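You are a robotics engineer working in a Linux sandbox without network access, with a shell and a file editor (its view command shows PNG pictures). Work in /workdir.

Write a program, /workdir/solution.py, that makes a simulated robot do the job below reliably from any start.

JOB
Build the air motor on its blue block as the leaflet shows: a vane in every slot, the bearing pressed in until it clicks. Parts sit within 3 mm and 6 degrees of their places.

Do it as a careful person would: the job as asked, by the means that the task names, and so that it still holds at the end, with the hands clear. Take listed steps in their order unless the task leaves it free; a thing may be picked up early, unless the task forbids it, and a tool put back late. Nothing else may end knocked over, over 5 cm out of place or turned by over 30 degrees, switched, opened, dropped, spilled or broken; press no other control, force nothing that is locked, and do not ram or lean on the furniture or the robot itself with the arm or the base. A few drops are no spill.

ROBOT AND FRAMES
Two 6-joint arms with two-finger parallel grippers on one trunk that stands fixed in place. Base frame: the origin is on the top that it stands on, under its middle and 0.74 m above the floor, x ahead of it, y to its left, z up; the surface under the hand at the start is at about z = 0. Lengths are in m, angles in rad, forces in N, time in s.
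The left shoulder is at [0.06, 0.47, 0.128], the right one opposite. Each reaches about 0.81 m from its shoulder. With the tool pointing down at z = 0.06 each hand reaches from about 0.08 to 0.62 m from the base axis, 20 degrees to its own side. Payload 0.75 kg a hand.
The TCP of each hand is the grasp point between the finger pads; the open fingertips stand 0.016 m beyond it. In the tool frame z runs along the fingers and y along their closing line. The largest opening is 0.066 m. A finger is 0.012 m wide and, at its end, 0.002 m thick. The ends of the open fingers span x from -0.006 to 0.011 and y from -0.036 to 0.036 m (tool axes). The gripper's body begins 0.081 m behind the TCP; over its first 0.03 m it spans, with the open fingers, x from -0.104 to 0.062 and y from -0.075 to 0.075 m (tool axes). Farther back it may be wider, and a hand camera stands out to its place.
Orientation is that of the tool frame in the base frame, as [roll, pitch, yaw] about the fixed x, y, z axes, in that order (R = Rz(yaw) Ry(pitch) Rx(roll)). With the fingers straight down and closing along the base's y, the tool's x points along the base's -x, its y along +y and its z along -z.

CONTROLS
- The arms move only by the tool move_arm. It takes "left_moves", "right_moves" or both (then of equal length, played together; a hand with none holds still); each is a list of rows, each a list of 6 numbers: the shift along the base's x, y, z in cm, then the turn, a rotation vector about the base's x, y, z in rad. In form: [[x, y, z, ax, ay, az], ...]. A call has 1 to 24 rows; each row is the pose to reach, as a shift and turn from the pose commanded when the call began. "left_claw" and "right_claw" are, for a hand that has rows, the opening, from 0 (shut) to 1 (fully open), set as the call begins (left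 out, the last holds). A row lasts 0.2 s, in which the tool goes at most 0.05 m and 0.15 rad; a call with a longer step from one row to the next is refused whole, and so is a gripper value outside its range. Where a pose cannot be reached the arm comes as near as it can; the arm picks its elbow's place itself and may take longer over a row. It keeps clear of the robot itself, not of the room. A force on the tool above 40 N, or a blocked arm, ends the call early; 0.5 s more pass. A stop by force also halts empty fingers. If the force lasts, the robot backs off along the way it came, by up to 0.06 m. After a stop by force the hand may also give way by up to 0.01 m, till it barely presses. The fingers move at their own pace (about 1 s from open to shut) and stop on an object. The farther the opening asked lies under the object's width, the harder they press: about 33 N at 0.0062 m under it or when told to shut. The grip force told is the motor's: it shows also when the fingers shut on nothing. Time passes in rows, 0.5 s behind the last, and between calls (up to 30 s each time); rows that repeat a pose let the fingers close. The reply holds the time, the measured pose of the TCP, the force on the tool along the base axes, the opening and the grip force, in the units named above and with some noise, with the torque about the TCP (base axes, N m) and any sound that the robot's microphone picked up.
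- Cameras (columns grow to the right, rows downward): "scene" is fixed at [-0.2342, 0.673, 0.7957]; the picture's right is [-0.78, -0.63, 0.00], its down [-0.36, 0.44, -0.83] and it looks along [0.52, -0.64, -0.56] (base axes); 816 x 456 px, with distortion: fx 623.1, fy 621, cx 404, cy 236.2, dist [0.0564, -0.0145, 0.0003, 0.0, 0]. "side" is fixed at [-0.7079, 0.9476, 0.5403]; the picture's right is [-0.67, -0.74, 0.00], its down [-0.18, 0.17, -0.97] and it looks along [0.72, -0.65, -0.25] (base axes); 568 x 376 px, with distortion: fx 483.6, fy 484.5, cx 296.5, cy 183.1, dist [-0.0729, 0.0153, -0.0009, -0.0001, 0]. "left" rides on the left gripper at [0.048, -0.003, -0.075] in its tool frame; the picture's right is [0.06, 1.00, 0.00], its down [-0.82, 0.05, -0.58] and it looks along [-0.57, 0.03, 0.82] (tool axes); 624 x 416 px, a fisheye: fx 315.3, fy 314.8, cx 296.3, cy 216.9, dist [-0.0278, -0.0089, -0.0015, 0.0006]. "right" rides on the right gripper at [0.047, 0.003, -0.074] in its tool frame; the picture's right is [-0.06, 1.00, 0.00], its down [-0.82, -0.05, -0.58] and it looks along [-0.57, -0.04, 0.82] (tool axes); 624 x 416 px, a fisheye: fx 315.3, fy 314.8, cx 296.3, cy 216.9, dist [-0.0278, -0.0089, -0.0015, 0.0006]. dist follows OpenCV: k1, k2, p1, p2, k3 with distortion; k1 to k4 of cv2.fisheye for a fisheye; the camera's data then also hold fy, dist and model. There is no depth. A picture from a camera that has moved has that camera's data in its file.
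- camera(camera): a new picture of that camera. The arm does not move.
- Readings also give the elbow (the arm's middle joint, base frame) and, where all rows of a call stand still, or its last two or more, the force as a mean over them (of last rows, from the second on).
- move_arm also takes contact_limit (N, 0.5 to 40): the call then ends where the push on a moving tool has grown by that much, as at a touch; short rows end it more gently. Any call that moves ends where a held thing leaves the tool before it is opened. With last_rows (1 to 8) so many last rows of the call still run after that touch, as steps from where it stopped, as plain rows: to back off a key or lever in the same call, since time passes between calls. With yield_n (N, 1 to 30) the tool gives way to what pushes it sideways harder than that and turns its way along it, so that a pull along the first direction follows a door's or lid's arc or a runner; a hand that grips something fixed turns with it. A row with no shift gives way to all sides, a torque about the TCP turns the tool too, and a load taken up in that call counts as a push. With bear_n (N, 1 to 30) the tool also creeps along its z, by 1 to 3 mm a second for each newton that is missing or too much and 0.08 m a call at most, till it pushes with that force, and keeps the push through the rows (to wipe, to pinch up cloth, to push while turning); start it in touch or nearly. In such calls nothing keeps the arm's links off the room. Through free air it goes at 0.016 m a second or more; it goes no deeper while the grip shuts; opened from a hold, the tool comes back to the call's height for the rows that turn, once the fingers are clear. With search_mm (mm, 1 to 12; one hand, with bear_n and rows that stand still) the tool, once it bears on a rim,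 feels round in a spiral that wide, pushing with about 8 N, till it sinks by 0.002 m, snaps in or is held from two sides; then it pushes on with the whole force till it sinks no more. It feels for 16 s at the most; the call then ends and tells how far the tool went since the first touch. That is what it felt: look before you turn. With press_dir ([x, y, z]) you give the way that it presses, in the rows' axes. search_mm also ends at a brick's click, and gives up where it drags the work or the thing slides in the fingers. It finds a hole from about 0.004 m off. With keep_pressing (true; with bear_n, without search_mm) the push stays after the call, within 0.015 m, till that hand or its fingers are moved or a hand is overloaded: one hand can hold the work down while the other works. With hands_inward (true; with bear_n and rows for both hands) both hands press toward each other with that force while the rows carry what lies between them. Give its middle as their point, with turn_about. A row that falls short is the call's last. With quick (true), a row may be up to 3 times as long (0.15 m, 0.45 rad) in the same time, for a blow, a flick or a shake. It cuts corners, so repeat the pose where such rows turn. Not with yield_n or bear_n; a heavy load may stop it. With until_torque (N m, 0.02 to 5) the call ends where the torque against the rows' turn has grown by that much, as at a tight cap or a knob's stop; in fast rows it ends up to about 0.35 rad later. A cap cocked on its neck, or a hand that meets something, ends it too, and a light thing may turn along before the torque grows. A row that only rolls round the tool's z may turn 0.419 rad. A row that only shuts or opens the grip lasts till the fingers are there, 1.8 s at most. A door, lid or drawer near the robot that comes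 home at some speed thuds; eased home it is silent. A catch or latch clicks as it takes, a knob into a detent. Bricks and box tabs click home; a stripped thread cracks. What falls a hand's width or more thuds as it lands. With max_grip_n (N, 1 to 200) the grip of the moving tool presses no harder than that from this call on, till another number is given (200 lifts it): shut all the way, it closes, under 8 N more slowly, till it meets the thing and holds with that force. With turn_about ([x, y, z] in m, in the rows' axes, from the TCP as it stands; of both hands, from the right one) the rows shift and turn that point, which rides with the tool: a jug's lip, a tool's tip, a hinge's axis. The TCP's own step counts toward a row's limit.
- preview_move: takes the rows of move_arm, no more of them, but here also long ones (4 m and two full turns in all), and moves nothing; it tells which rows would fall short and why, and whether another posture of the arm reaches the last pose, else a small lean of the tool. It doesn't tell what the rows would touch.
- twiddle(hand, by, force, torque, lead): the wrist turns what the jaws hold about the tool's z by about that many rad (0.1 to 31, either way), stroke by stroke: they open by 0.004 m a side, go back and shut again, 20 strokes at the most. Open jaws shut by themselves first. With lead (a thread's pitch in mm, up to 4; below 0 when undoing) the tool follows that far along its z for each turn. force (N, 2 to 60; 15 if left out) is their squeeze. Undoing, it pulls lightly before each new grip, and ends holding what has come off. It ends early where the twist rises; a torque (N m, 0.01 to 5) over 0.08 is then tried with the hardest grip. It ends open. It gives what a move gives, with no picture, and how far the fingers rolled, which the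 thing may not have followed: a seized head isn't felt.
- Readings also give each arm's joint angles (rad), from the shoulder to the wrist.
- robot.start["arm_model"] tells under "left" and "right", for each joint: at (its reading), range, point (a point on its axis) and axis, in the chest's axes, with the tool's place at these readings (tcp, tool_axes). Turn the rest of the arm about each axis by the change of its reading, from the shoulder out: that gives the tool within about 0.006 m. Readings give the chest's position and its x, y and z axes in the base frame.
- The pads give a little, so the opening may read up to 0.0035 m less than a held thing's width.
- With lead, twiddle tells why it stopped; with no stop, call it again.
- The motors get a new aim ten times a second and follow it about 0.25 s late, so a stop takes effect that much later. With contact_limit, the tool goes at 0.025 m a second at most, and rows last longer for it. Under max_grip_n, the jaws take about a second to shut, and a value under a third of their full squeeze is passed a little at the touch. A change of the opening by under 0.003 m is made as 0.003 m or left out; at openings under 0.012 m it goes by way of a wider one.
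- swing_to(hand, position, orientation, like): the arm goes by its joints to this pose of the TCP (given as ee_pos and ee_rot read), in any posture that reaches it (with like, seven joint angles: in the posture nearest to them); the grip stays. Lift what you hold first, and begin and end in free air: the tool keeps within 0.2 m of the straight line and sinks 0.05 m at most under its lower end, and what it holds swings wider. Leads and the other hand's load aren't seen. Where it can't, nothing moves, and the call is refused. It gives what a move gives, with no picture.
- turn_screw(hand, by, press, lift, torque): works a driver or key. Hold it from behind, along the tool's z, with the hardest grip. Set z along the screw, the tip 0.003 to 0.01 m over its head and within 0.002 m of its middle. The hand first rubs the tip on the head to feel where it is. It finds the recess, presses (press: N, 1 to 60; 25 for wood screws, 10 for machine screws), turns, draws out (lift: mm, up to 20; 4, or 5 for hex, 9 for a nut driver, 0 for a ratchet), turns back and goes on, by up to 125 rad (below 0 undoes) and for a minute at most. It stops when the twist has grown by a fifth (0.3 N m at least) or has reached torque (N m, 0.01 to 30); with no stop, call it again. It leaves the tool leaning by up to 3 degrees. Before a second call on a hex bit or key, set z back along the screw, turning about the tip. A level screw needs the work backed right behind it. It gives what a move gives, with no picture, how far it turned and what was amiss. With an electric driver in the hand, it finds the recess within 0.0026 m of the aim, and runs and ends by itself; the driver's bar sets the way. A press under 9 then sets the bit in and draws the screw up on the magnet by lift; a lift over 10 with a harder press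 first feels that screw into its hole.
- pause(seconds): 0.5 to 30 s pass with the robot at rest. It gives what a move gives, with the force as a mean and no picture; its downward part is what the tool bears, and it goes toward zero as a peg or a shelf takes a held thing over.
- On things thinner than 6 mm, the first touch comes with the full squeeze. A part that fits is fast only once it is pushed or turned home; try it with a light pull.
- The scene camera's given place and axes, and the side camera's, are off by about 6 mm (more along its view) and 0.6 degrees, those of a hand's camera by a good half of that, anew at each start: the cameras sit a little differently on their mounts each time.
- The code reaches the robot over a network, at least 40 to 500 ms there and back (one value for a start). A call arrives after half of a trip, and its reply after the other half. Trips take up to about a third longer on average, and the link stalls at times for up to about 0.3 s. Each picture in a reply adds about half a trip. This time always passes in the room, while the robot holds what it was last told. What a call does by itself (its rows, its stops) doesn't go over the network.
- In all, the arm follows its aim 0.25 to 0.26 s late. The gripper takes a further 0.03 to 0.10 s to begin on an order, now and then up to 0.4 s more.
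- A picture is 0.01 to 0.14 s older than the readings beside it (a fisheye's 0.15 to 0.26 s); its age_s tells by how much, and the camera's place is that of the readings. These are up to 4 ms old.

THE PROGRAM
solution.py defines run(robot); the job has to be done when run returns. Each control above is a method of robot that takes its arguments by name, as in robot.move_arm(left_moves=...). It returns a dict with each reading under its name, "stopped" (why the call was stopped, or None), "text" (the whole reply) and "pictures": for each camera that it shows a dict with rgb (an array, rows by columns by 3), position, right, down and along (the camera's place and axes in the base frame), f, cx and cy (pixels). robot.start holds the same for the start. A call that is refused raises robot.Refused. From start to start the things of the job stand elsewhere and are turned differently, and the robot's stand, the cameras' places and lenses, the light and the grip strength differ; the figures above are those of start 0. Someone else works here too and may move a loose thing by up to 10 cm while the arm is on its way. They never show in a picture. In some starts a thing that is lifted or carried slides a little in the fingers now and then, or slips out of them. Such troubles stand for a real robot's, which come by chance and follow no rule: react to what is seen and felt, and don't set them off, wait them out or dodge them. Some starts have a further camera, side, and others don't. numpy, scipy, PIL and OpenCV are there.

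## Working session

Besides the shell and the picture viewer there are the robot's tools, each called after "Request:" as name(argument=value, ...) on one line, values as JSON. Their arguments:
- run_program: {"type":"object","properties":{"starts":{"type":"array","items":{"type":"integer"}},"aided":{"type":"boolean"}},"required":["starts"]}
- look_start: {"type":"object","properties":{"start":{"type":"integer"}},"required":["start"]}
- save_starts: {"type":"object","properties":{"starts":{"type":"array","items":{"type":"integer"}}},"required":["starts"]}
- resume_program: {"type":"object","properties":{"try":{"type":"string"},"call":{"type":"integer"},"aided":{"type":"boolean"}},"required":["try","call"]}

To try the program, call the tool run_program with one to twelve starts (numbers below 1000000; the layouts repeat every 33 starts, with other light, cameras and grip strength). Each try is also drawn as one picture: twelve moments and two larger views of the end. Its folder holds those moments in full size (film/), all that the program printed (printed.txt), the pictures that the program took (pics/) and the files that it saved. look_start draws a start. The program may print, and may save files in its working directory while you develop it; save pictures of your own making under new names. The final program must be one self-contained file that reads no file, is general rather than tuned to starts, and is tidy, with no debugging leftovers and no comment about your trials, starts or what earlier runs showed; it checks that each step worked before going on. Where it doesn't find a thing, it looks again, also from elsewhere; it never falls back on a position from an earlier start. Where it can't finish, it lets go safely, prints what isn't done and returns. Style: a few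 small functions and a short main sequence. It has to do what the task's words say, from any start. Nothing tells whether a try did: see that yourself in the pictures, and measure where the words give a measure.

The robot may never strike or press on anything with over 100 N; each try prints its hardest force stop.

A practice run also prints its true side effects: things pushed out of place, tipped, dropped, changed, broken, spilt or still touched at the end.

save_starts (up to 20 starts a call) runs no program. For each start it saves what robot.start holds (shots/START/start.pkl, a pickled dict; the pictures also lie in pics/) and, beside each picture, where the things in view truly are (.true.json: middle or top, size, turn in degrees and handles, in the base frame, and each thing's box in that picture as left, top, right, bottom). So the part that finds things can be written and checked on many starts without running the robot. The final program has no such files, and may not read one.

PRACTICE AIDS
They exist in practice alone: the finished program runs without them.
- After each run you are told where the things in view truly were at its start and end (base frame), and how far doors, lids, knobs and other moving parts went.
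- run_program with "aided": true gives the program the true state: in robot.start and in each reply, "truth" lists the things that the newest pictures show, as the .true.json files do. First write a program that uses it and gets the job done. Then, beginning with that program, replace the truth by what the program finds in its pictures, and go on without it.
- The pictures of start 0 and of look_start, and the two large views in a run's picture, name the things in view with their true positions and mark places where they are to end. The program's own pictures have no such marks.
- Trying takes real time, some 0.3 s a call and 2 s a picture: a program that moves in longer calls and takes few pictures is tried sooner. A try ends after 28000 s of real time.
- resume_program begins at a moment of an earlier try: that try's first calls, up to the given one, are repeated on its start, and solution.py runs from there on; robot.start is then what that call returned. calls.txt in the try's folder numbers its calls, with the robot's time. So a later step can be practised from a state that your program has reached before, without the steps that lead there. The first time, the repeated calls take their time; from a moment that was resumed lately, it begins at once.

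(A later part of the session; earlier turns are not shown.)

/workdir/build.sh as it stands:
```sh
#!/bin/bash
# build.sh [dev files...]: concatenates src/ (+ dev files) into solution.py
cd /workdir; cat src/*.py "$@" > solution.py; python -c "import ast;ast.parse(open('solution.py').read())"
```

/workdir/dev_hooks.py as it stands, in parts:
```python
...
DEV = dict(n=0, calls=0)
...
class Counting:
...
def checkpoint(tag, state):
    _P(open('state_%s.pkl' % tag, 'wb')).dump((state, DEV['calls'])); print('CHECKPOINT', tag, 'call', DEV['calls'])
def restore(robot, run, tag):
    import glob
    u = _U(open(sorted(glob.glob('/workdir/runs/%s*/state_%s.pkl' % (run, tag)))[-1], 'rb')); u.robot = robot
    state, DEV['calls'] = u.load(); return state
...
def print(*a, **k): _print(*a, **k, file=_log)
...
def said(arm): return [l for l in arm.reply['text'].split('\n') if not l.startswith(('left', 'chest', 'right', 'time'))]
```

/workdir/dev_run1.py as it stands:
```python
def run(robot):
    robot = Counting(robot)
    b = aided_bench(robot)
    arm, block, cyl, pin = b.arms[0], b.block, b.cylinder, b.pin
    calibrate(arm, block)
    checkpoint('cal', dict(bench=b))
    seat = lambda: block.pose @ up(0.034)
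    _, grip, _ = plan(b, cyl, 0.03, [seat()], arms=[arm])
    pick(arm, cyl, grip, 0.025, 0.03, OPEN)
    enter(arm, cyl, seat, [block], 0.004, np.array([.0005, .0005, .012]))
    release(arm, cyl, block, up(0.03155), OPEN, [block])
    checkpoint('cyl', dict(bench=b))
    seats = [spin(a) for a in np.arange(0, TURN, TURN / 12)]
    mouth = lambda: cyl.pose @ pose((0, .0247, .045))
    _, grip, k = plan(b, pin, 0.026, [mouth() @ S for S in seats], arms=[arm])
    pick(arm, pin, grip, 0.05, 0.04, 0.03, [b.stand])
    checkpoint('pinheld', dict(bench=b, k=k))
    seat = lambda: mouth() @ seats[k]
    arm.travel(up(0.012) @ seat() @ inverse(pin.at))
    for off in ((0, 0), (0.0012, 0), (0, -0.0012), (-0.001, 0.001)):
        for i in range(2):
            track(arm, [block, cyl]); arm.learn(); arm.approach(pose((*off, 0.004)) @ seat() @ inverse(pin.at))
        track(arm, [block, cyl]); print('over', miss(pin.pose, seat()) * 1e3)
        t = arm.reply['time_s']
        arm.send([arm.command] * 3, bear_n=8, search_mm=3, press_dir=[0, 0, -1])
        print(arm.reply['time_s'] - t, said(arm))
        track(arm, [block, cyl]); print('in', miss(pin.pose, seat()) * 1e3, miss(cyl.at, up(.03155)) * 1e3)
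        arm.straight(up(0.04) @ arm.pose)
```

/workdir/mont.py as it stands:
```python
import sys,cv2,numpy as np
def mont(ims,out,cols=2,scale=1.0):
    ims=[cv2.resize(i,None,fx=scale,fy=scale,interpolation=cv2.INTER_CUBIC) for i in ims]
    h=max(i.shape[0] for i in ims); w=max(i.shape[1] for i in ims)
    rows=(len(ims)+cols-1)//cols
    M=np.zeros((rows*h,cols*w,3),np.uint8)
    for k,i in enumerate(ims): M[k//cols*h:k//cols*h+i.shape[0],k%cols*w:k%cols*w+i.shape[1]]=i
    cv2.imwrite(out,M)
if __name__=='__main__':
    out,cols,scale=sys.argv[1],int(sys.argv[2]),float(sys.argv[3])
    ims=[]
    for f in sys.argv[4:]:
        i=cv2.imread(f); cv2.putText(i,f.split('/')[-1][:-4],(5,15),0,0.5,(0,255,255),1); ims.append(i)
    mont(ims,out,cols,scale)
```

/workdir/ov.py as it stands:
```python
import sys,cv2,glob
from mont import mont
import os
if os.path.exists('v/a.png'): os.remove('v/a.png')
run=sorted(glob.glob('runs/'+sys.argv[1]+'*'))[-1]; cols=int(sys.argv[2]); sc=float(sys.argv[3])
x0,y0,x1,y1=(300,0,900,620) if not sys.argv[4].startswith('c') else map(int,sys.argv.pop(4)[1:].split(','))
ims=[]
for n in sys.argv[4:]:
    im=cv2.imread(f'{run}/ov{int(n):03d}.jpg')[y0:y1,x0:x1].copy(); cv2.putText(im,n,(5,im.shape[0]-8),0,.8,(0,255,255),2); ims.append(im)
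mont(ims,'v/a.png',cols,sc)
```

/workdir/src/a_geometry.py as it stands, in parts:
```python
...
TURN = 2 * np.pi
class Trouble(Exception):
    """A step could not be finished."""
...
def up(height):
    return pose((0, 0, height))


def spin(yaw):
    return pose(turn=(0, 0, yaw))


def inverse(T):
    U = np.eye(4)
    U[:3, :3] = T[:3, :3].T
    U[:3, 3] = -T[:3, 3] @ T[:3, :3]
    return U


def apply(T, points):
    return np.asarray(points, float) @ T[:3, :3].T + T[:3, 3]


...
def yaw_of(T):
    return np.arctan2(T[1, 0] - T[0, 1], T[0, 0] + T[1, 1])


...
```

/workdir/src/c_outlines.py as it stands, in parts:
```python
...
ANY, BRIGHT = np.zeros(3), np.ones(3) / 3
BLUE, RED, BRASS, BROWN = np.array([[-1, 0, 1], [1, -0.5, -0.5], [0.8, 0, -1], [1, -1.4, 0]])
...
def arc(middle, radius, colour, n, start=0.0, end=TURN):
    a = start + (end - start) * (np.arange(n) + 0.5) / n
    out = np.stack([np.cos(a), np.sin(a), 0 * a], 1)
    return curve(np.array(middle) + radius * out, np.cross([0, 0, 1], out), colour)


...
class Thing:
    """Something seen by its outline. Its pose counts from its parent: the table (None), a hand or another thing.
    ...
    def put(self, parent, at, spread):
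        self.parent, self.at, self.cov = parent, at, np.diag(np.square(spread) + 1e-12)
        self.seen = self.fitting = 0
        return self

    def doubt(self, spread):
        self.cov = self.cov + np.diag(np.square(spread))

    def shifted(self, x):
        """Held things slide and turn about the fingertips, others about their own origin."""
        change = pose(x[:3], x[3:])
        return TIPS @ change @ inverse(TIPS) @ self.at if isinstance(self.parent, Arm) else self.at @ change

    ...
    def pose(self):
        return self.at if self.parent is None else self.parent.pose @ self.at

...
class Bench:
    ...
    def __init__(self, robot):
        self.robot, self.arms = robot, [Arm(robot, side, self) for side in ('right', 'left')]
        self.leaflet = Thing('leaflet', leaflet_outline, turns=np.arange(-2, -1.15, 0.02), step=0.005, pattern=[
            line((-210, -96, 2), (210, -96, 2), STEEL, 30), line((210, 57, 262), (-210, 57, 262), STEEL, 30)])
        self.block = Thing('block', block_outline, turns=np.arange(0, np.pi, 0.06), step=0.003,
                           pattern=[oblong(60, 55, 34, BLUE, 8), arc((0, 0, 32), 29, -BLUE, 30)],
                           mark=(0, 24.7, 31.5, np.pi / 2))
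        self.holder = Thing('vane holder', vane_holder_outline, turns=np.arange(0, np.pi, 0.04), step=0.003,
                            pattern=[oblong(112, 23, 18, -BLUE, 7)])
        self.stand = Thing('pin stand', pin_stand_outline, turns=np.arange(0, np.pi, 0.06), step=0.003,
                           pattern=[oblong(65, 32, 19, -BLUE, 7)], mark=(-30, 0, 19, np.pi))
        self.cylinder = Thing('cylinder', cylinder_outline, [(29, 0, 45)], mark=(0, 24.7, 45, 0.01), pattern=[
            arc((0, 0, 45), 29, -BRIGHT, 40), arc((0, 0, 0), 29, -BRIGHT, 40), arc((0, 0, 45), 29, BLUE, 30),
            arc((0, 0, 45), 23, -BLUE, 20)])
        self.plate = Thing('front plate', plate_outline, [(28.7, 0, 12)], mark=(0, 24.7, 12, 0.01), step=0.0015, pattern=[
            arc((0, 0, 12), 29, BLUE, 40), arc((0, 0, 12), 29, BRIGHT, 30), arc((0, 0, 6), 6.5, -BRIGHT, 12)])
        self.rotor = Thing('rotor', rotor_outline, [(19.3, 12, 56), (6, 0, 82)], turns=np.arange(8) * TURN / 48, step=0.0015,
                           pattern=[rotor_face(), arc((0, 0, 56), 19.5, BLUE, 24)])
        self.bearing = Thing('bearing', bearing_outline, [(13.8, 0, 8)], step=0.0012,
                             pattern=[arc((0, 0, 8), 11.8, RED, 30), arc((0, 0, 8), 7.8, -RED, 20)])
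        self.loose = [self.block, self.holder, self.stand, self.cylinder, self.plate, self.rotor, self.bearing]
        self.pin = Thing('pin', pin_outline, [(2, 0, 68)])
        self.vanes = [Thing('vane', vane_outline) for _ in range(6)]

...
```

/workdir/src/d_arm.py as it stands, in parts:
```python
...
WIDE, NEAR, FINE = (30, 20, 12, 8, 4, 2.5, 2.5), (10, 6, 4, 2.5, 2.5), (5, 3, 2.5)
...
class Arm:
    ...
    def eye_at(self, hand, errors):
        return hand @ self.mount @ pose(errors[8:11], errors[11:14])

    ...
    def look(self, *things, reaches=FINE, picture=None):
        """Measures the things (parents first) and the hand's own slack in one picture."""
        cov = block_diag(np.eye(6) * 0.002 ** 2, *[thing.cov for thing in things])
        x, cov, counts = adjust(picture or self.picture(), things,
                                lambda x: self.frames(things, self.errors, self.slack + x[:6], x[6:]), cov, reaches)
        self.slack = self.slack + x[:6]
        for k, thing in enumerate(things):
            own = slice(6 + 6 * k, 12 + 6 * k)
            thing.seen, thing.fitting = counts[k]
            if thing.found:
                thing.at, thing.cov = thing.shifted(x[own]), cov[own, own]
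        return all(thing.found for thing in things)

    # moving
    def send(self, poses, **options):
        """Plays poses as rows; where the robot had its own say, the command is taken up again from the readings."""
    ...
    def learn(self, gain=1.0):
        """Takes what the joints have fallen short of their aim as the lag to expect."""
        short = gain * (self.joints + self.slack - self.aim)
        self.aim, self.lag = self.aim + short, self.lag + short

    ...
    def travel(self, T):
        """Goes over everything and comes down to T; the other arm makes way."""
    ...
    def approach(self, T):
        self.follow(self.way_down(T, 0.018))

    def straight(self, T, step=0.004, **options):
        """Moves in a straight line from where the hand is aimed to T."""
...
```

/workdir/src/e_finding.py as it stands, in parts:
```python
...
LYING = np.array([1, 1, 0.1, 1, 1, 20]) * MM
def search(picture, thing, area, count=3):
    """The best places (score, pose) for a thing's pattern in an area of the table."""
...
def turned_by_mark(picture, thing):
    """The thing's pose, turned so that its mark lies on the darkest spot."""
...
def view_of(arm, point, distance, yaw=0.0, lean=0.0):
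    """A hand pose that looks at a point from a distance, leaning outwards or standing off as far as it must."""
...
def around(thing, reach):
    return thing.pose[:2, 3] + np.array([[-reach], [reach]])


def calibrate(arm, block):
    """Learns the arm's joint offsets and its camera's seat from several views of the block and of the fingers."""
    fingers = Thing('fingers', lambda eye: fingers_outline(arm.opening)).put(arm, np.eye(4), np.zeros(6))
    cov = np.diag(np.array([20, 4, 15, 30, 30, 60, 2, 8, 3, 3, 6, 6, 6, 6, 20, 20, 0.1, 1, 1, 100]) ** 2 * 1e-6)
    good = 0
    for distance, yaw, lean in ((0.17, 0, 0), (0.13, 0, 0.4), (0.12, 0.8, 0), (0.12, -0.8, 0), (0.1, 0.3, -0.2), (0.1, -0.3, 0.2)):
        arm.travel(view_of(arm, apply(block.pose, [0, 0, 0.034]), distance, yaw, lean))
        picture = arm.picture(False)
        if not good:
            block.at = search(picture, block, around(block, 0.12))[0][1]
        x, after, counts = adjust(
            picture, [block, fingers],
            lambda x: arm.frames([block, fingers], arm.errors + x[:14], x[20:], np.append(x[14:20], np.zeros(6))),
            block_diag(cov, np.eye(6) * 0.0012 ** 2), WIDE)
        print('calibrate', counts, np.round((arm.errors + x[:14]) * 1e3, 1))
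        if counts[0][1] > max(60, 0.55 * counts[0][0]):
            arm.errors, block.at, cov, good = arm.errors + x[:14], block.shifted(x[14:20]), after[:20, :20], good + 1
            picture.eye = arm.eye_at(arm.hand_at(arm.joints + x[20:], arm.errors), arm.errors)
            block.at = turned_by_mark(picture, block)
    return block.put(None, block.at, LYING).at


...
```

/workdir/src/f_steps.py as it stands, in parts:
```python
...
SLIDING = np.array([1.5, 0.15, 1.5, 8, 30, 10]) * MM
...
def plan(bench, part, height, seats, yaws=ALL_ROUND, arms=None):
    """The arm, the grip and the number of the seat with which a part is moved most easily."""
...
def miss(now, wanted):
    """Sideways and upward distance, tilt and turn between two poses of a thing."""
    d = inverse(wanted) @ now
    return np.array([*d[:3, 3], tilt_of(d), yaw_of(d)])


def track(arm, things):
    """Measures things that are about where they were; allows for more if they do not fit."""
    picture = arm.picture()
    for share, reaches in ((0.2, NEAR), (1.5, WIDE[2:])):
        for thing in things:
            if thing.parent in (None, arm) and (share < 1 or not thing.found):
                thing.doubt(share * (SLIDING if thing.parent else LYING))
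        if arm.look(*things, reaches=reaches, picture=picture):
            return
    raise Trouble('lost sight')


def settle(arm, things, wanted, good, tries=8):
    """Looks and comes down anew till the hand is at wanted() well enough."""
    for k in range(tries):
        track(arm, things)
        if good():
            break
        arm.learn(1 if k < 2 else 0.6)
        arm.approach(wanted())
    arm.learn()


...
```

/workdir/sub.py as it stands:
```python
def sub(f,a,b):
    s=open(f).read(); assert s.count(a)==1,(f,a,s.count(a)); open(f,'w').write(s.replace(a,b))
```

View /workdir/v/a.png

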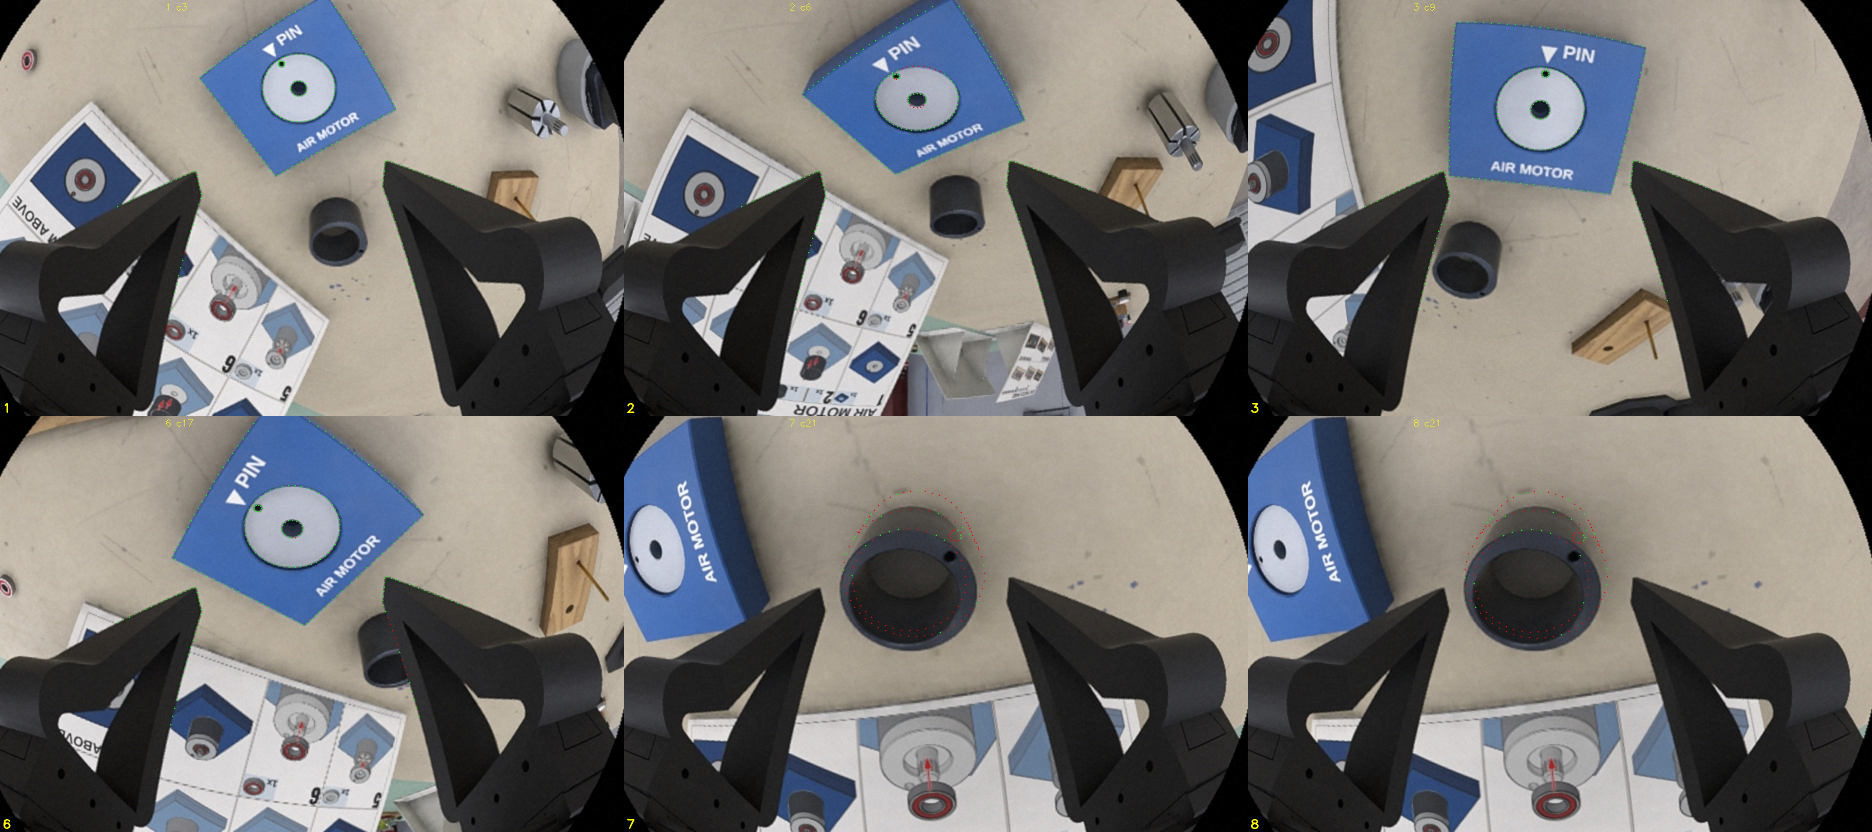

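```bash
cd /workdir && python - <<'E'
from sub import sub
sub('src/c_outlines.py','''        self.cylinder = Thing('cylinder', cylinder_outline, [(29, 0, 45)], mark=(0, 24.7, 45, 0.01), pattern=[
            arc((0, 0, 45), 29, -BRIGHT, 40), arc((0, 0, 0), 29, -BRIGHT, 40), arc((0, 0, 45), 29, BLUE, 30),
            arc((0, 0, 45), 23, -BLUE, 20)])
''','''        self.cylinder = Thing('cylinder', cylinder_outline, [(29, 0, 45)], turns=np.arange(8) * TURN / 8, pattern=[
            arc((0, 0, 45), 29, -BRIGHT, 30), arc((0, 0, 0), 29, -BRIGHT, 30), arc((0, 0, 45), 29, BLUE, 24),
            arc((0, -3, 45), 23.5, -BLUE, 24)], mark=(0, 24.7, 45, 0.01))
''')
sub('src/d_arm.py','''        self.slack = self.slack + x[:6]
        for k, thing in enumerate(things):
            own = slice(6 + 6 * k, 12 + 6 * k)
            thing.seen, thing.fitting = counts[k]
            if thing.found:
                thing.at, thing.cov = thing.shifted(x[own]), cov[own, own]
        return all(thing.found for thing in things)
''','''        for thing, count in zip(things, counts):
            thing.seen, thing.fitting = count
        if not all(thing.found for thing in things):
            return False
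        self.slack = self.slack + x[:6]
        for k, thing in enumerate(things):
            own = slice(6 + 6 * k, 12 + 6 * k)
            thing.at, thing.cov = thing.shifted(x[own]), cov[own, own]
        return True
''')
sub('src/e_finding.py','''def calibrate(arm, block):''','''def spot(arm, picture, thing, reach):
    """Seeks a loose thing in a picture, within reach of where it was."""
    before = thing.at
    for _, at in search(picture, thing, around(thing, reach)):
        thing.put(None, at, LYING * [2, 2, 1, 1, 1, 3])
        if arm.look(thing, reaches=NEAR, picture=picture) and thing.mark:
            picture.eye = arm.eye_at(arm.pose, arm.errors)
            arm.look(thing.put(None, turned_by_mark(picture, thing), LYING), picture=picture)
        print(' spot', thing.name, round(_, 2), thing.seen, thing.fitting, (thing.at - before)[:2, 3] * 1e3, np.degrees(yaw_of(thing.at)).round(1))
        if thing.found:
            return True
    thing.put(None, before, LYING)
    return False


def locate(arm, thing):
    """Finds a loose thing anew from close by, or from further off if it is not there."""
    for distance, reach, yaw in ((0.1, 0.04, 0), (0.22, 0.13, 0), (0.2, 0.13, 1)):
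        arm.travel(view_of(arm, apply(thing.pose, [0, 0, 0.03]), distance, yaw))
        if spot(arm, arm.picture(), thing, reach):
            return
    raise Trouble(f'the {thing.name} is not where it was')


def calibrate(arm, block):''')
s=open('src/f_steps.py').read()
a=s.index('def track('); b=s.index('def settle(')
s=s[:a]+'''def track(arm, things):
    """Measures things that are about where they were; allows for more if they do not fit."""
    picture = arm.picture()
    for thing in things:
        if thing.parent in (None, arm):
            thing.doubt(0.2 * (SLIDING if thing.parent else LYING))
    if arm.look(*things, reaches=NEAR, picture=picture):
        return
    for thing in things:
        if thing.parent is None and not thing.found:
            spot(arm, picture, thing, 0.03)
        elif not thing.found:
            thing.doubt(1.5 * (SLIDING if thing.parent is arm else LYING))
    if not arm.look(*things, reaches=WIDE[2:], picture=picture):
        raise Trouble('lost sight')


'''+s[b:]
open('src/f_steps.py','w').write(s)
sub('dev_run1.py','''    _, grip, _ = plan(b, cyl''','''    locate(arm, cyl)
    _, grip, _ = plan(b, cyl''')
sub('dev_run1.py','''    seats = [spin(a)''','''    locate(arm, b.stand)
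    seats = [spin(a)''')
E
./build.sh dev_hooks.py dev_run1.py
```

```text
(no output)
```

Request:
run_program(starts=[0], aided=true)

```text
start 0: the program crashed; ended at 149 s after 72 calls; force stops 0; side effects: motor pin is still touched; picture: runs/017_start0/film.png
truly, at the start (base frame, m): motor bench block middle [0.304, -0.149, 0.017], turned 176.0 degrees; motor cylinder middle [0.36, -0.007, 0.023], turned 37.0 degrees; dowel pin middle [0.164, 0.082, 0.039], turned -120.0 degrees; motor rotor middle [0.117, -0.018, 0.042], turned -88.0 degrees; rotor vane middle [0.266, -0.291, 0.028], turned 23.0 degrees; rotor vane middle [0.279, -0.324, 0.028], turned 23.0 degrees; rotor vane middle [0.293, -0.357, 0.028], turned 23.0 degrees; rotor vane middle [0.307, -0.391, 0.028], turned 23.0 degrees; rotor vane middle [0.321, -0.424, 0.028], turned 23.0 degrees; rotor vane middle [0.335, -0.457, 0.028], turned 23.0 degrees; front end plate middle [0.127, -0.32, 0.006], turned 47.0 degrees; ball bearing middle [0.512, -0.399, 0.004], turned 157.0 degrees; vane holder middle [0.3, -0.374, 0.009], turned -67.0 degrees; fuse stand middle [0.275, 0.74, 0.007], turned 0.0 degrees; air motor leaflet middle [0.565, -0.068, 0.133], turned -88.0 degrees
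truly, at the end (base frame, m): motor bench block middle [0.304, -0.149, 0.017], turned 176.0 degrees; motor cylinder middle [0.305, -0.149, 0.091], turned 176.0 degrees; dowel pin middle [0.303, -0.172, 0.14], turned -152.0 degrees; motor rotor middle [0.117, -0.018, 0.042], turned -88.0 degrees; rotor vane middle [0.266, -0.291, 0.028], turned 23.0 degrees; rotor vane middle [0.279, -0.324, 0.028], turned 23.0 degrees; rotor vane middle [0.293, -0.357, 0.028], turned 23.0 degrees; rotor vane middle [0.307, -0.391, 0.028], turned 23.0 degrees; rotor vane middle [0.321, -0.424, 0.028], turned 23.0 degrees; rotor vane middle [0.335, -0.457, 0.028], turned 23.0 degrees; front end plate middle [0.127, -0.32, 0.006], turned 47.0 degrees; ball bearing middle [0.512, -0.399, 0.004], turned 157.0 degrees; vane holder middle [0.3, -0.374, 0.009], turned -67.0 degrees; air motor leaflet middle [0.565, -0.068, 0.133], turned -88.0 degrees; rotor holder middle [0.182, 0.115, 0.01], turned -120.0 degrees; fuse stand middle [0.275, 0.74, 0.007], turned 0.0 degrees
Traceback (most recent call last):
  File "solution.py", line 940, in run
    track(arm, [block, cyl]); arm.learn(); arm.approach(pose((*off, 0.004)) @ seat() @ inverse(pin.at))
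    ~~~~~^^^^^^^^^^^^^^^^^^^
  File "solution.py", line 789, in track
    raise Trouble('lost sight')
<run_path>.Trouble: lost sight
```

```bash
cd /workdir && tail -n +7 runs/017*/log.txt | cut -c1-400
```

```text
CHECKPOINT cal call 17
[7 c21][8 c21] spot cylinder 0.73 134 116 [ 6.86 -5.94] 35.6
plan cylinder right 1.41 lean 0.0 [0.98 0.8  0.96 0.03 1.39 1.19] [ 0.92  0.25  1.77  0.03  1.13 -1.31]
[9 c24] pick cylinder [  0.3   1.7 -28.1  11.1  -3.1] 134 114
[10 c26] pick cylinder [-0.5 -1.3  2.2  2.9  5.8] 134 112
[11 c28] pick cylinder [-0.6  1.   0.2  4.3 -0.3] 134 107
[12 c30] pick cylinder [ 0.9 -0.5  0.4  1.1  1.5] 134 109
 down [-0.44 -0.9  -3.41]
 width 0.0576 33.0
 lift [-0.26 -0.26 -8.4 ] [  0.07  20.88 -10.49   0.13   7.25   0.28]
[13 c35] held 110 89 [-0.7 -0.  -1.2] [-2. -1.  3.] [0.1  0.04 0.17 2.38 1.76 3.53]
[14 c39] over cylinder [-0.59 -1.04 17.76 22.7  -0.75] [(70, 70), (110, 83)] [0.09 0.03 0.16 2.01 1.74 2.87]
[15 c41] over cylinder [-0.22  0.1   3.06  5.55  0.17] [(59, 54), (110, 82)] [0.1  0.03 0.15 1.85 1.86 2.55]
[16 c43] in cylinder [ 0.15  0.74 -3.35  6.72  1.34] [2.7, 2.2, 7.2]
[17 c46] placed cylinder [ 0.1   0.74 -0.86  0.26 10.41] 134 104
CHECKPOINT cyl call 46
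[18 c49][19 c49] spot pin stand 0.69 87 82 [ 8.52 -2.63] -121.0
plan pin right 1.16 lean 0.15 [1.38 0.72 1.11 0.02 1.17 0.14] [0.88 0.06 1.9  0.   1.04 0.22]
[20 c52] pick pin [ -2.3  -0.2 -21.6   2.6  -3.4] 56 39
[21 c54] pick pin [-0.4  0.2 -3.2 11.5  1.6] 56 46
[22 c56] pick pin [-0.1  0.2  0.6  7.9  0.1] 56 45
 down [-1.09  0.54 -0.03]
 width 0.0028 32.8
 lift [-0.07 -0.38 -4.29] [-0.34 11.92 -8.28  1.    9.2   1.91]
[23 c61] held 26 19 [-0.8  0.  -1.2] [-2. 14.  1.] [ 0.67  0.09  0.91  3.22 12.79 10.02]
CHECKPOINT pinheld call 61
[24 c64][25 c66][26 c68]over [ 0.18 -1.08  4.35  1.4  -0.01]
STOPPED stopped in row 3 (right hand): it sank and bears again, or is held from two sides; the commanded pose is now the measured one
9.400000000000006 ['the right tool went since the first touch: [0.0006, 0.0008, -0.0063]', 'stopped in row 3 (right hand): it sank and bears again, or is held from two sides; the commanded pose is now the measured one']
[27 c70]in [ -1.46  -1.34 -10.39  11.74   1.91] [ 0.13  0.66 -0.93  0.22  6.78]
[28 c72][29 c72]
```

```bash
cd /workdir && python ov.py 017 4 0.9 c400,100,860,620 23 26 27 28
```

```text
(no output)
```

View /workdir/v/a.png

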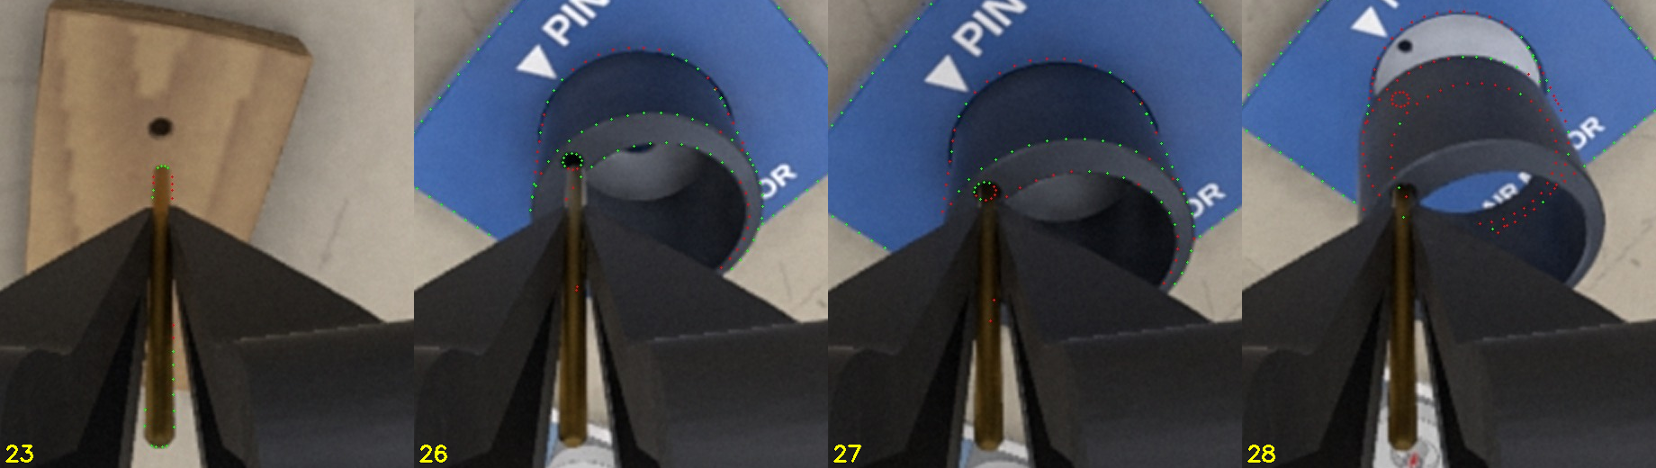

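```bash
cd /workdir && cat > dev_run3.py <<'E'
def run(robot):
    robot = Counting(robot)
    st = restore(robot, '017', 'pinheld'); b, k = st['bench'], st['k']
    arm, block, cyl, pin = b.arms[0], b.block, b.cylinder, b.pin
    seats = [spin(a) for a in np.arange(0, TURN, TURN / 12)]
    mouth = lambda: cyl.pose @ pose((0, .0247, .045))
    seat = lambda: mouth() @ seats[k]
    arm.travel(up(0.012) @ seat() @ inverse(pin.at))
    for i in range(2):
        track(arm, [block, cyl]); arm.learn(); arm.approach(pose((0, 0, 0.004)) @ seat() @ inverse(pin.at))
    track(arm, [block, cyl]); print('over', miss(pin.pose, seat()) * 1e3)
    t = arm.reply['time_s']
    arm.send([arm.command] * 3, bear_n=8, search_mm=3, press_dir=[0, 0, -1])
    print(arm.reply['time_s'] - t, said(arm), miss(pin.pose, seat()) * 1e3)
    track(arm, [block, cyl]); print('in', miss(pin.pose, seat()) * 1e3, miss(cyl.at, up(.03155)) * 1e3)
    arm.grip(0.014); print(said(arm))
    track(arm, [block, cyl]); print('in', miss(pin.pose, seat()) * 1e3, miss(cyl.at, up(.03155)) * 1e3)
    arm.grip(0.04)
    arm.straight(up(0.02) @ arm.pose)
    track(arm, [block, cyl]); print('in', miss(pin.pose, seat()) * 1e3, miss(cyl.at, up(.03155)) * 1e3)
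    checkpoint('pinin', dict(bench=b, k=k))
E
./build.sh dev_hooks.py dev_run3.py
```

```text
(no output)
```

Request:
resume_program(try="017_start0", call=61, aided=true)

```text
start 0: the program ran to its end; ended at 147 s after 14 calls; force stops 0; side effects: none; picture: runs/018_start0/film.png
truly, at the start (base frame, m): motor bench block middle [0.304, -0.149, 0.017], turned 176.0 degrees; motor cylinder middle [0.36, -0.007, 0.023], turned 37.0 degrees; dowel pin middle [0.164, 0.082, 0.039], turned -120.0 degrees; motor rotor middle [0.117, -0.018, 0.042], turned -88.0 degrees; rotor vane middle [0.266, -0.291, 0.028], turned 23.0 degrees; rotor vane middle [0.279, -0.324, 0.028], turned 23.0 degrees; rotor vane middle [0.293, -0.357, 0.028], turned 23.0 degrees; rotor vane middle [0.307, -0.391, 0.028], turned 23.0 degrees; rotor vane middle [0.321, -0.424, 0.028], turned 23.0 degrees; rotor vane middle [0.335, -0.457, 0.028], turned 23.0 degrees; front end plate middle [0.127, -0.32, 0.006], turned 47.0 degrees; ball bearing middle [0.512, -0.399, 0.004], turned 157.0 degrees; vane holder middle [0.3, -0.374, 0.009], turned -67.0 degrees; fuse stand middle [0.275, 0.74, 0.007], turned 0.0 degrees; air motor leaflet middle [0.565, -0.068, 0.133], turned -88.0 degrees
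truly, at the end (base frame, m): motor bench block middle [0.304, -0.149, 0.017], turned 176.0 degrees; motor cylinder middle [0.303, -0.15, 0.053], turned 176.0 degrees; dowel pin middle [0.302, -0.174, 0.099], turned -152.0 degrees; motor rotor middle [0.117, -0.018, 0.042], turned -88.0 degrees; rotor vane middle [0.266, -0.291, 0.028], turned 23.0 degrees; rotor vane middle [0.279, -0.324, 0.028], turned 23.0 degrees; rotor vane middle [0.293, -0.357, 0.028], turned 23.0 degrees; rotor vane middle [0.307, -0.391, 0.028], turned 23.0 degrees; rotor vane middle [0.321, -0.424, 0.028], turned 23.0 degrees; rotor vane middle [0.335, -0.457, 0.028], turned 23.0 degrees; front end plate middle [0.127, -0.32, 0.006], turned 47.0 degrees; ball bearing middle [0.512, -0.399, 0.004], turned 157.0 degrees; vane holder middle [0.3, -0.374, 0.009], turned -67.0 degrees; air motor leaflet middle [0.565, -0.068, 0.133], turned -88.0 degrees; rotor holder middle [0.182, 0.115, 0.01], turned -120.0 degrees; fuse stand middle [0.275, 0.74, 0.007], turned 0.0 degrees
```

```bash
cd /workdir && cat runs/018*/log.txt | cut -c1-400; python ov.py 018 4 0.9 c400,100,860,620 3 4 5 6
```

```text
[1 c64][2 c66][3 c68]over [ 0.75 -0.61  4.52  2.26 -0.75]
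STOPPED stopped in row 3 (right hand): it sank and bears again, or is held from two sides; the commanded pose is now the measured one
6.299999999999983 ['the right tool went since the first touch: [0.0004, 0.0004, -0.0064]', 'stopped in row 3 (right hand): it sank and bears again, or is held from two sides; the commanded pose is now the measured one'] [-1.19 -1.29 -8.69 10.34  0.42]
[4 c70]in [ -1.11  -0.96 -10.1    7.68   1.75] [ 0.13  0.7  -1.05  0.16  6.57]
[]
[5 c72]in [ -1.26  -0.74 -10.19   8.66   1.97] [ 0.14  0.67 -1.09  0.28  6.63]
[6 c75]in [-3.92 -2.45 14.35 20.24  3.15] [ 0.15  0.66 -1.1   0.37  6.31]
CHECKPOINT pinin call 75
```

View /workdir/v/a.png

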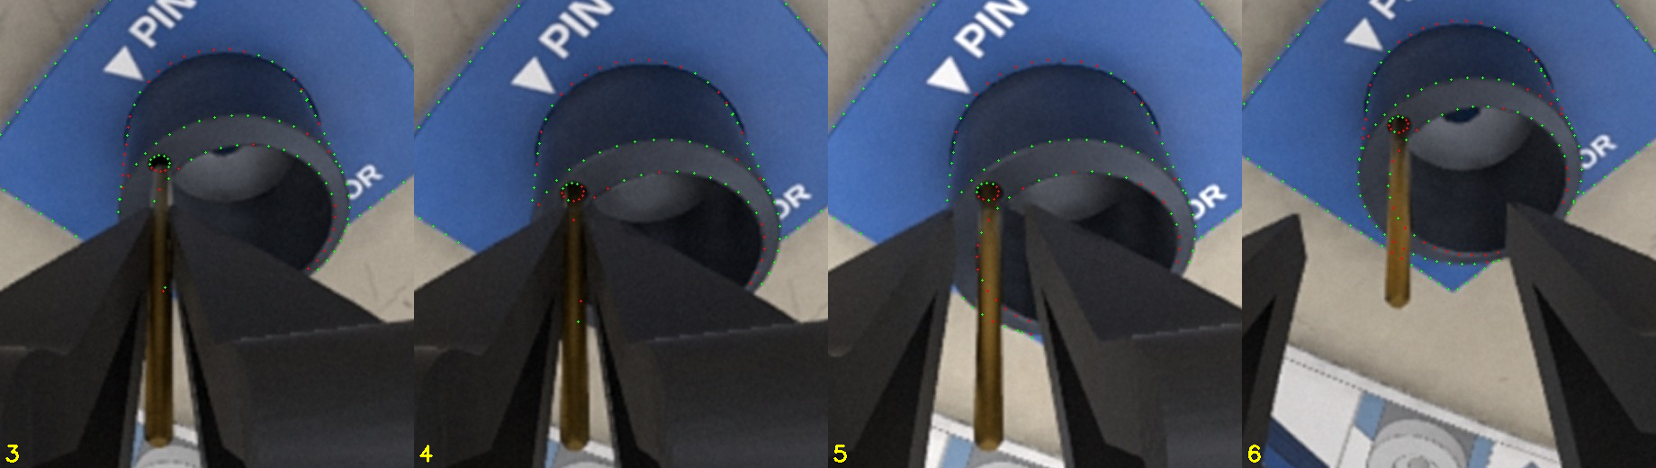

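```bash
cd /workdir && cat > dev_run3.py <<'E'
def run(robot):
    robot = Counting(robot)
    st = restore(robot, '018', 'pinin'); b, k = st['bench'], st['k']
    arm, block, cyl, pin = b.arms[0], b.block, b.cylinder, b.pin
    seats = [spin(a) for a in np.arange(0, TURN, TURN / 12)]
    mouth = lambda: cyl.pose @ pose((0, .0247, .045))
    seat = lambda: mouth() @ seats[k]
    def tr():
        t = [t for t in DEV['truth'] if t['name'] in ('dowel pin', 'motor cylinder')]; print([(x['centre'], x['yaw'], x['tilt']) for x in t])
    for i in range(2):
        arm.learn(); arm.approach(up(0.016) @ seat() @ inverse(pin.at)); track(arm, [block, cyl]); print('over', miss(pin.pose, seat()) * 1e3)
    tr()
    arm.grip(0); print(arm.opening)
    for f in (4, 8, 12, 16, 22):
        t = arm.reply['time_s']
        arm.send([arm.command] * 10, bear_n=f, press_dir=[0, 0, -1])
        print(f, arm.reply['time_s'] - t, said(arm), miss(pin.pose, seat()) * 1e3, arm.reply['right_ft_force'])
        track(arm, [block, cyl]); print('in', miss(pin.pose, seat()) * 1e3, miss(cyl.at, up(.03155)) * 1e3); tr()
    arm.grip(0.04)
    arm.straight(up(0.02) @ arm.pose)
    track(arm, [block, cyl]); print('in', miss(pin.pose, seat()) * 1e3, miss(cyl.at, up(.03155)) * 1e3); tr()
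    checkpoint('pinin', dict(bench=b, k=k))
E
./build.sh dev_hooks.py dev_run3.py
```

```text
(no output)
```

Request:
resume_program(try="018_start0", call=75, aided=true)

```text
start 0: the program ran to its end; ended at 170 s after 18 calls; force stops 0; side effects: none; picture: runs/019_start0/film.png
truly, at the start (base frame, m): motor bench block middle [0.304, -0.149, 0.017], turned 176.0 degrees; motor cylinder middle [0.36, -0.007, 0.023], turned 37.0 degrees; dowel pin middle [0.164, 0.082, 0.039], turned -120.0 degrees; motor rotor middle [0.117, -0.018, 0.042], turned -88.0 degrees; rotor vane middle [0.266, -0.291, 0.028], turned 23.0 degrees; rotor vane middle [0.279, -0.324, 0.028], turned 23.0 degrees; rotor vane middle [0.293, -0.357, 0.028], turned 23.0 degrees; rotor vane middle [0.307, -0.391, 0.028], turned 23.0 degrees; rotor vane middle [0.321, -0.424, 0.028], turned 23.0 degrees; rotor vane middle [0.335, -0.457, 0.028], turned 23.0 degrees; front end plate middle [0.127, -0.32, 0.006], turned 47.0 degrees; ball bearing middle [0.512, -0.399, 0.004], turned 157.0 degrees; vane holder middle [0.3, -0.374, 0.009], turned -67.0 degrees; fuse stand middle [0.275, 0.74, 0.007], turned 0.0 degrees; air motor leaflet middle [0.565, -0.068, 0.133], turned -88.0 degrees
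truly, at the end (base frame, m): motor bench block middle [0.304, -0.149, 0.017], turned 176.0 degrees; motor cylinder middle [0.304, -0.15, 0.053], turned 176.0 degrees; dowel pin middle [0.303, -0.173, 0.098], turned -151.0 degrees; motor rotor middle [0.117, -0.018, 0.042], turned -88.0 degrees; rotor vane middle [0.266, -0.291, 0.028], turned 23.0 degrees; rotor vane middle [0.279, -0.324, 0.028], turned 23.0 degrees; rotor vane middle [0.293, -0.357, 0.028], turned 23.0 degrees; rotor vane middle [0.307, -0.391, 0.028], turned 23.0 degrees; rotor vane middle [0.321, -0.424, 0.028], turned 23.0 degrees; rotor vane middle [0.335, -0.457, 0.028], turned 23.0 degrees; front end plate middle [0.127, -0.32, 0.006], turned 47.0 degrees; ball bearing middle [0.512, -0.399, 0.004], turned 157.0 degrees; vane holder middle [0.3, -0.374, 0.009], turned -67.0 degrees; air motor leaflet middle [0.565, -0.068, 0.133], turned -88.0 degrees; rotor holder middle [0.182, 0.115, 0.01], turned -120.0 degrees; fuse stand middle [0.275, 0.74, 0.007], turned 0.0 degrees
```

```bash
cd /workdir && cat runs/019*/log.txt | cut -c1-400; python ov.py 019 4 0.8 c400,100,860,620 2 3 5 8
```

```text
[1 c77]over [ 0.2   0.19 17.6   4.81 -1.81]
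[2 c79]over [ 0.48  0.47 15.37  2.39  4.5 ]
[([0.303, -0.15, 0.053], 176.0, 0), ([0.302, -0.174, 0.099], -152.0, 0)]
0.0028
4 2.5999999999999943 [] [ 0.54 -0.12 14.36  4.65  4.09] [2.1, 3.2, 9.4]
[3 c82]in [ 0.52 -0.18 13.31  2.31  5.38] [ 0.16  0.63 -1.16  0.55  5.49]
[([0.303, -0.15, 0.053], 176.0, 0), ([0.302, -0.174, 0.099], -152.0, 1)]
8 2.700000000000017 [] [-0.47 -0.81 13.21  5.72  6.51] [4.5, 4.4, 10.8]
[4 c84]in [-0.42 -0.62 12.92  5.02  5.9 ] [ 0.16  0.63 -1.16  0.61  5.13]
[([0.303, -0.15, 0.053], 176.0, 0), ([0.303, -0.173, 0.099], -152.0, 2)]
12 2.6999999999999886 [] [-2.38 -1.06 12.13 14.9   6.3 ] [3.9, 3.0, 17.5]
[5 c86]in [-2.28 -1.1  12.15 14.96  7.04] [ 0.15  0.62 -1.16  0.65  4.81]
[([0.303, -0.15, 0.053], 176.0, 0), ([0.303, -0.173, 0.099], -151.0, 4)]
16 2.700000000000017 [] [-2.53 -1.19 11.96 24.1   7.75] [3.1, 1.3, 20.9]
[6 c88]in [-2.52 -1.14 11.97 24.29  7.86] [ 0.15  0.61 -1.16  0.71  4.48]
[([0.304, -0.15, 0.053], 176.0, 0), ([0.303, -0.173, 0.098], -151.0, 4)]
22 2.6999999999999886 [] [-4.04 -1.61  7.07 42.43 10.52] [0.6, -0.8, 24.7]
[7 c90]in [-4.04 -1.55  7.44 42.39 11.02] [ 0.15  0.6  -1.18  0.8   3.99]
[([0.304, -0.15, 0.053], 176.0, 0), ([0.303, -0.173, 0.098], -151.0, 4)]
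[8 c93]in [ 4.39  2.12 -4.73 40.44 -1.87] [ 0.15  0.6  -1.17  0.83  3.53]
[([0.304, -0.15, 0.053], 176.0, 0), ([0.303, -0.173, 0.098], -151.0, 4)]
CHECKPOINT pinin call 93
```

View /workdir/v/a.png

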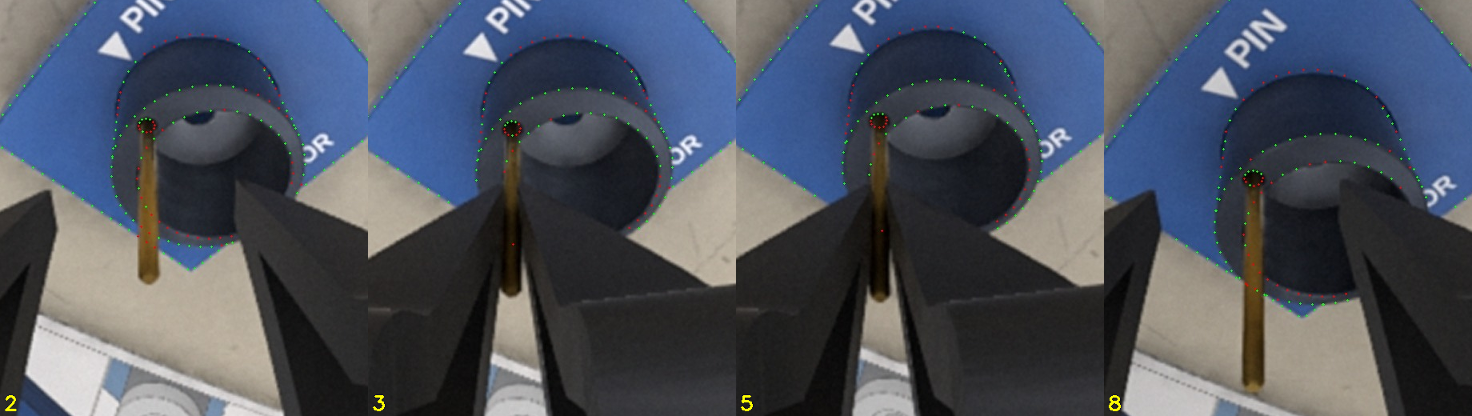

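```bash
cd /workdir && ls v old | head -60; ls runs/00[3-6]*/pics | head -80
```

```text
old:
base.py
core.py
dbg.py
fits.pkl
kin.py
t1.py
t2.py
t3.py
t4.py
t5.py
t6.py
t7.py
t8.py
t9.py
vis.py

v:
a.png
b.png
m0.png
m1.png
m2.png
runs/003_start0/pics:
000_left.json
000_left.png
000_right.json
000_right.png
000_scene.json
000_scene.png
000_side.json
000_side.png
002_right.json
002_right.png

runs/004_start0/pics:
000_left.json
000_left.png
000_right.json
000_right.png
000_scene.json
000_scene.png
000_side.json
000_side.png
002_right.json
002_right.png
004_right.json
004_right.png
007_right.json
007_right.png
009_right.json
009_right.png
014_right.json
014_right.png
019_right.json
019_right.png
024_right.json
024_right.png
029_right.json
029_right.png
034_right.json
034_right.png
039_right.json
039_right.png
044_right.json
044_right.png

runs/005_start0/pics:
000_left.json
000_left.png
000_right.json
000_right.png
000_scene.json
000_scene.png
000_side.json
000_side.png

runs/006_start0/pics:
000_left.json
000_left.png
000_right.json
000_right.png
000_scene.json
000_scene.png
000_side.json
000_side.png
002_right.json
002_right.png
006_right.json
006_right.png
010_right.json
010_right.png
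013_right.json
013_right.png
017_right.json
017_right.png
021_right.json
021_right.png
024_right.json
024_right.png
027_right.json
027_right.png
030_right.json
```

```bash
cd /workdir && rm -f v/a.png && python mont.py v/a.png 3 1.0 runs/004_start0/pics/00{2,4,7,9}_right.png start0/pics/000_scene.png runs/004_start0/pics/014_right.png
```

```text
(no output)
```

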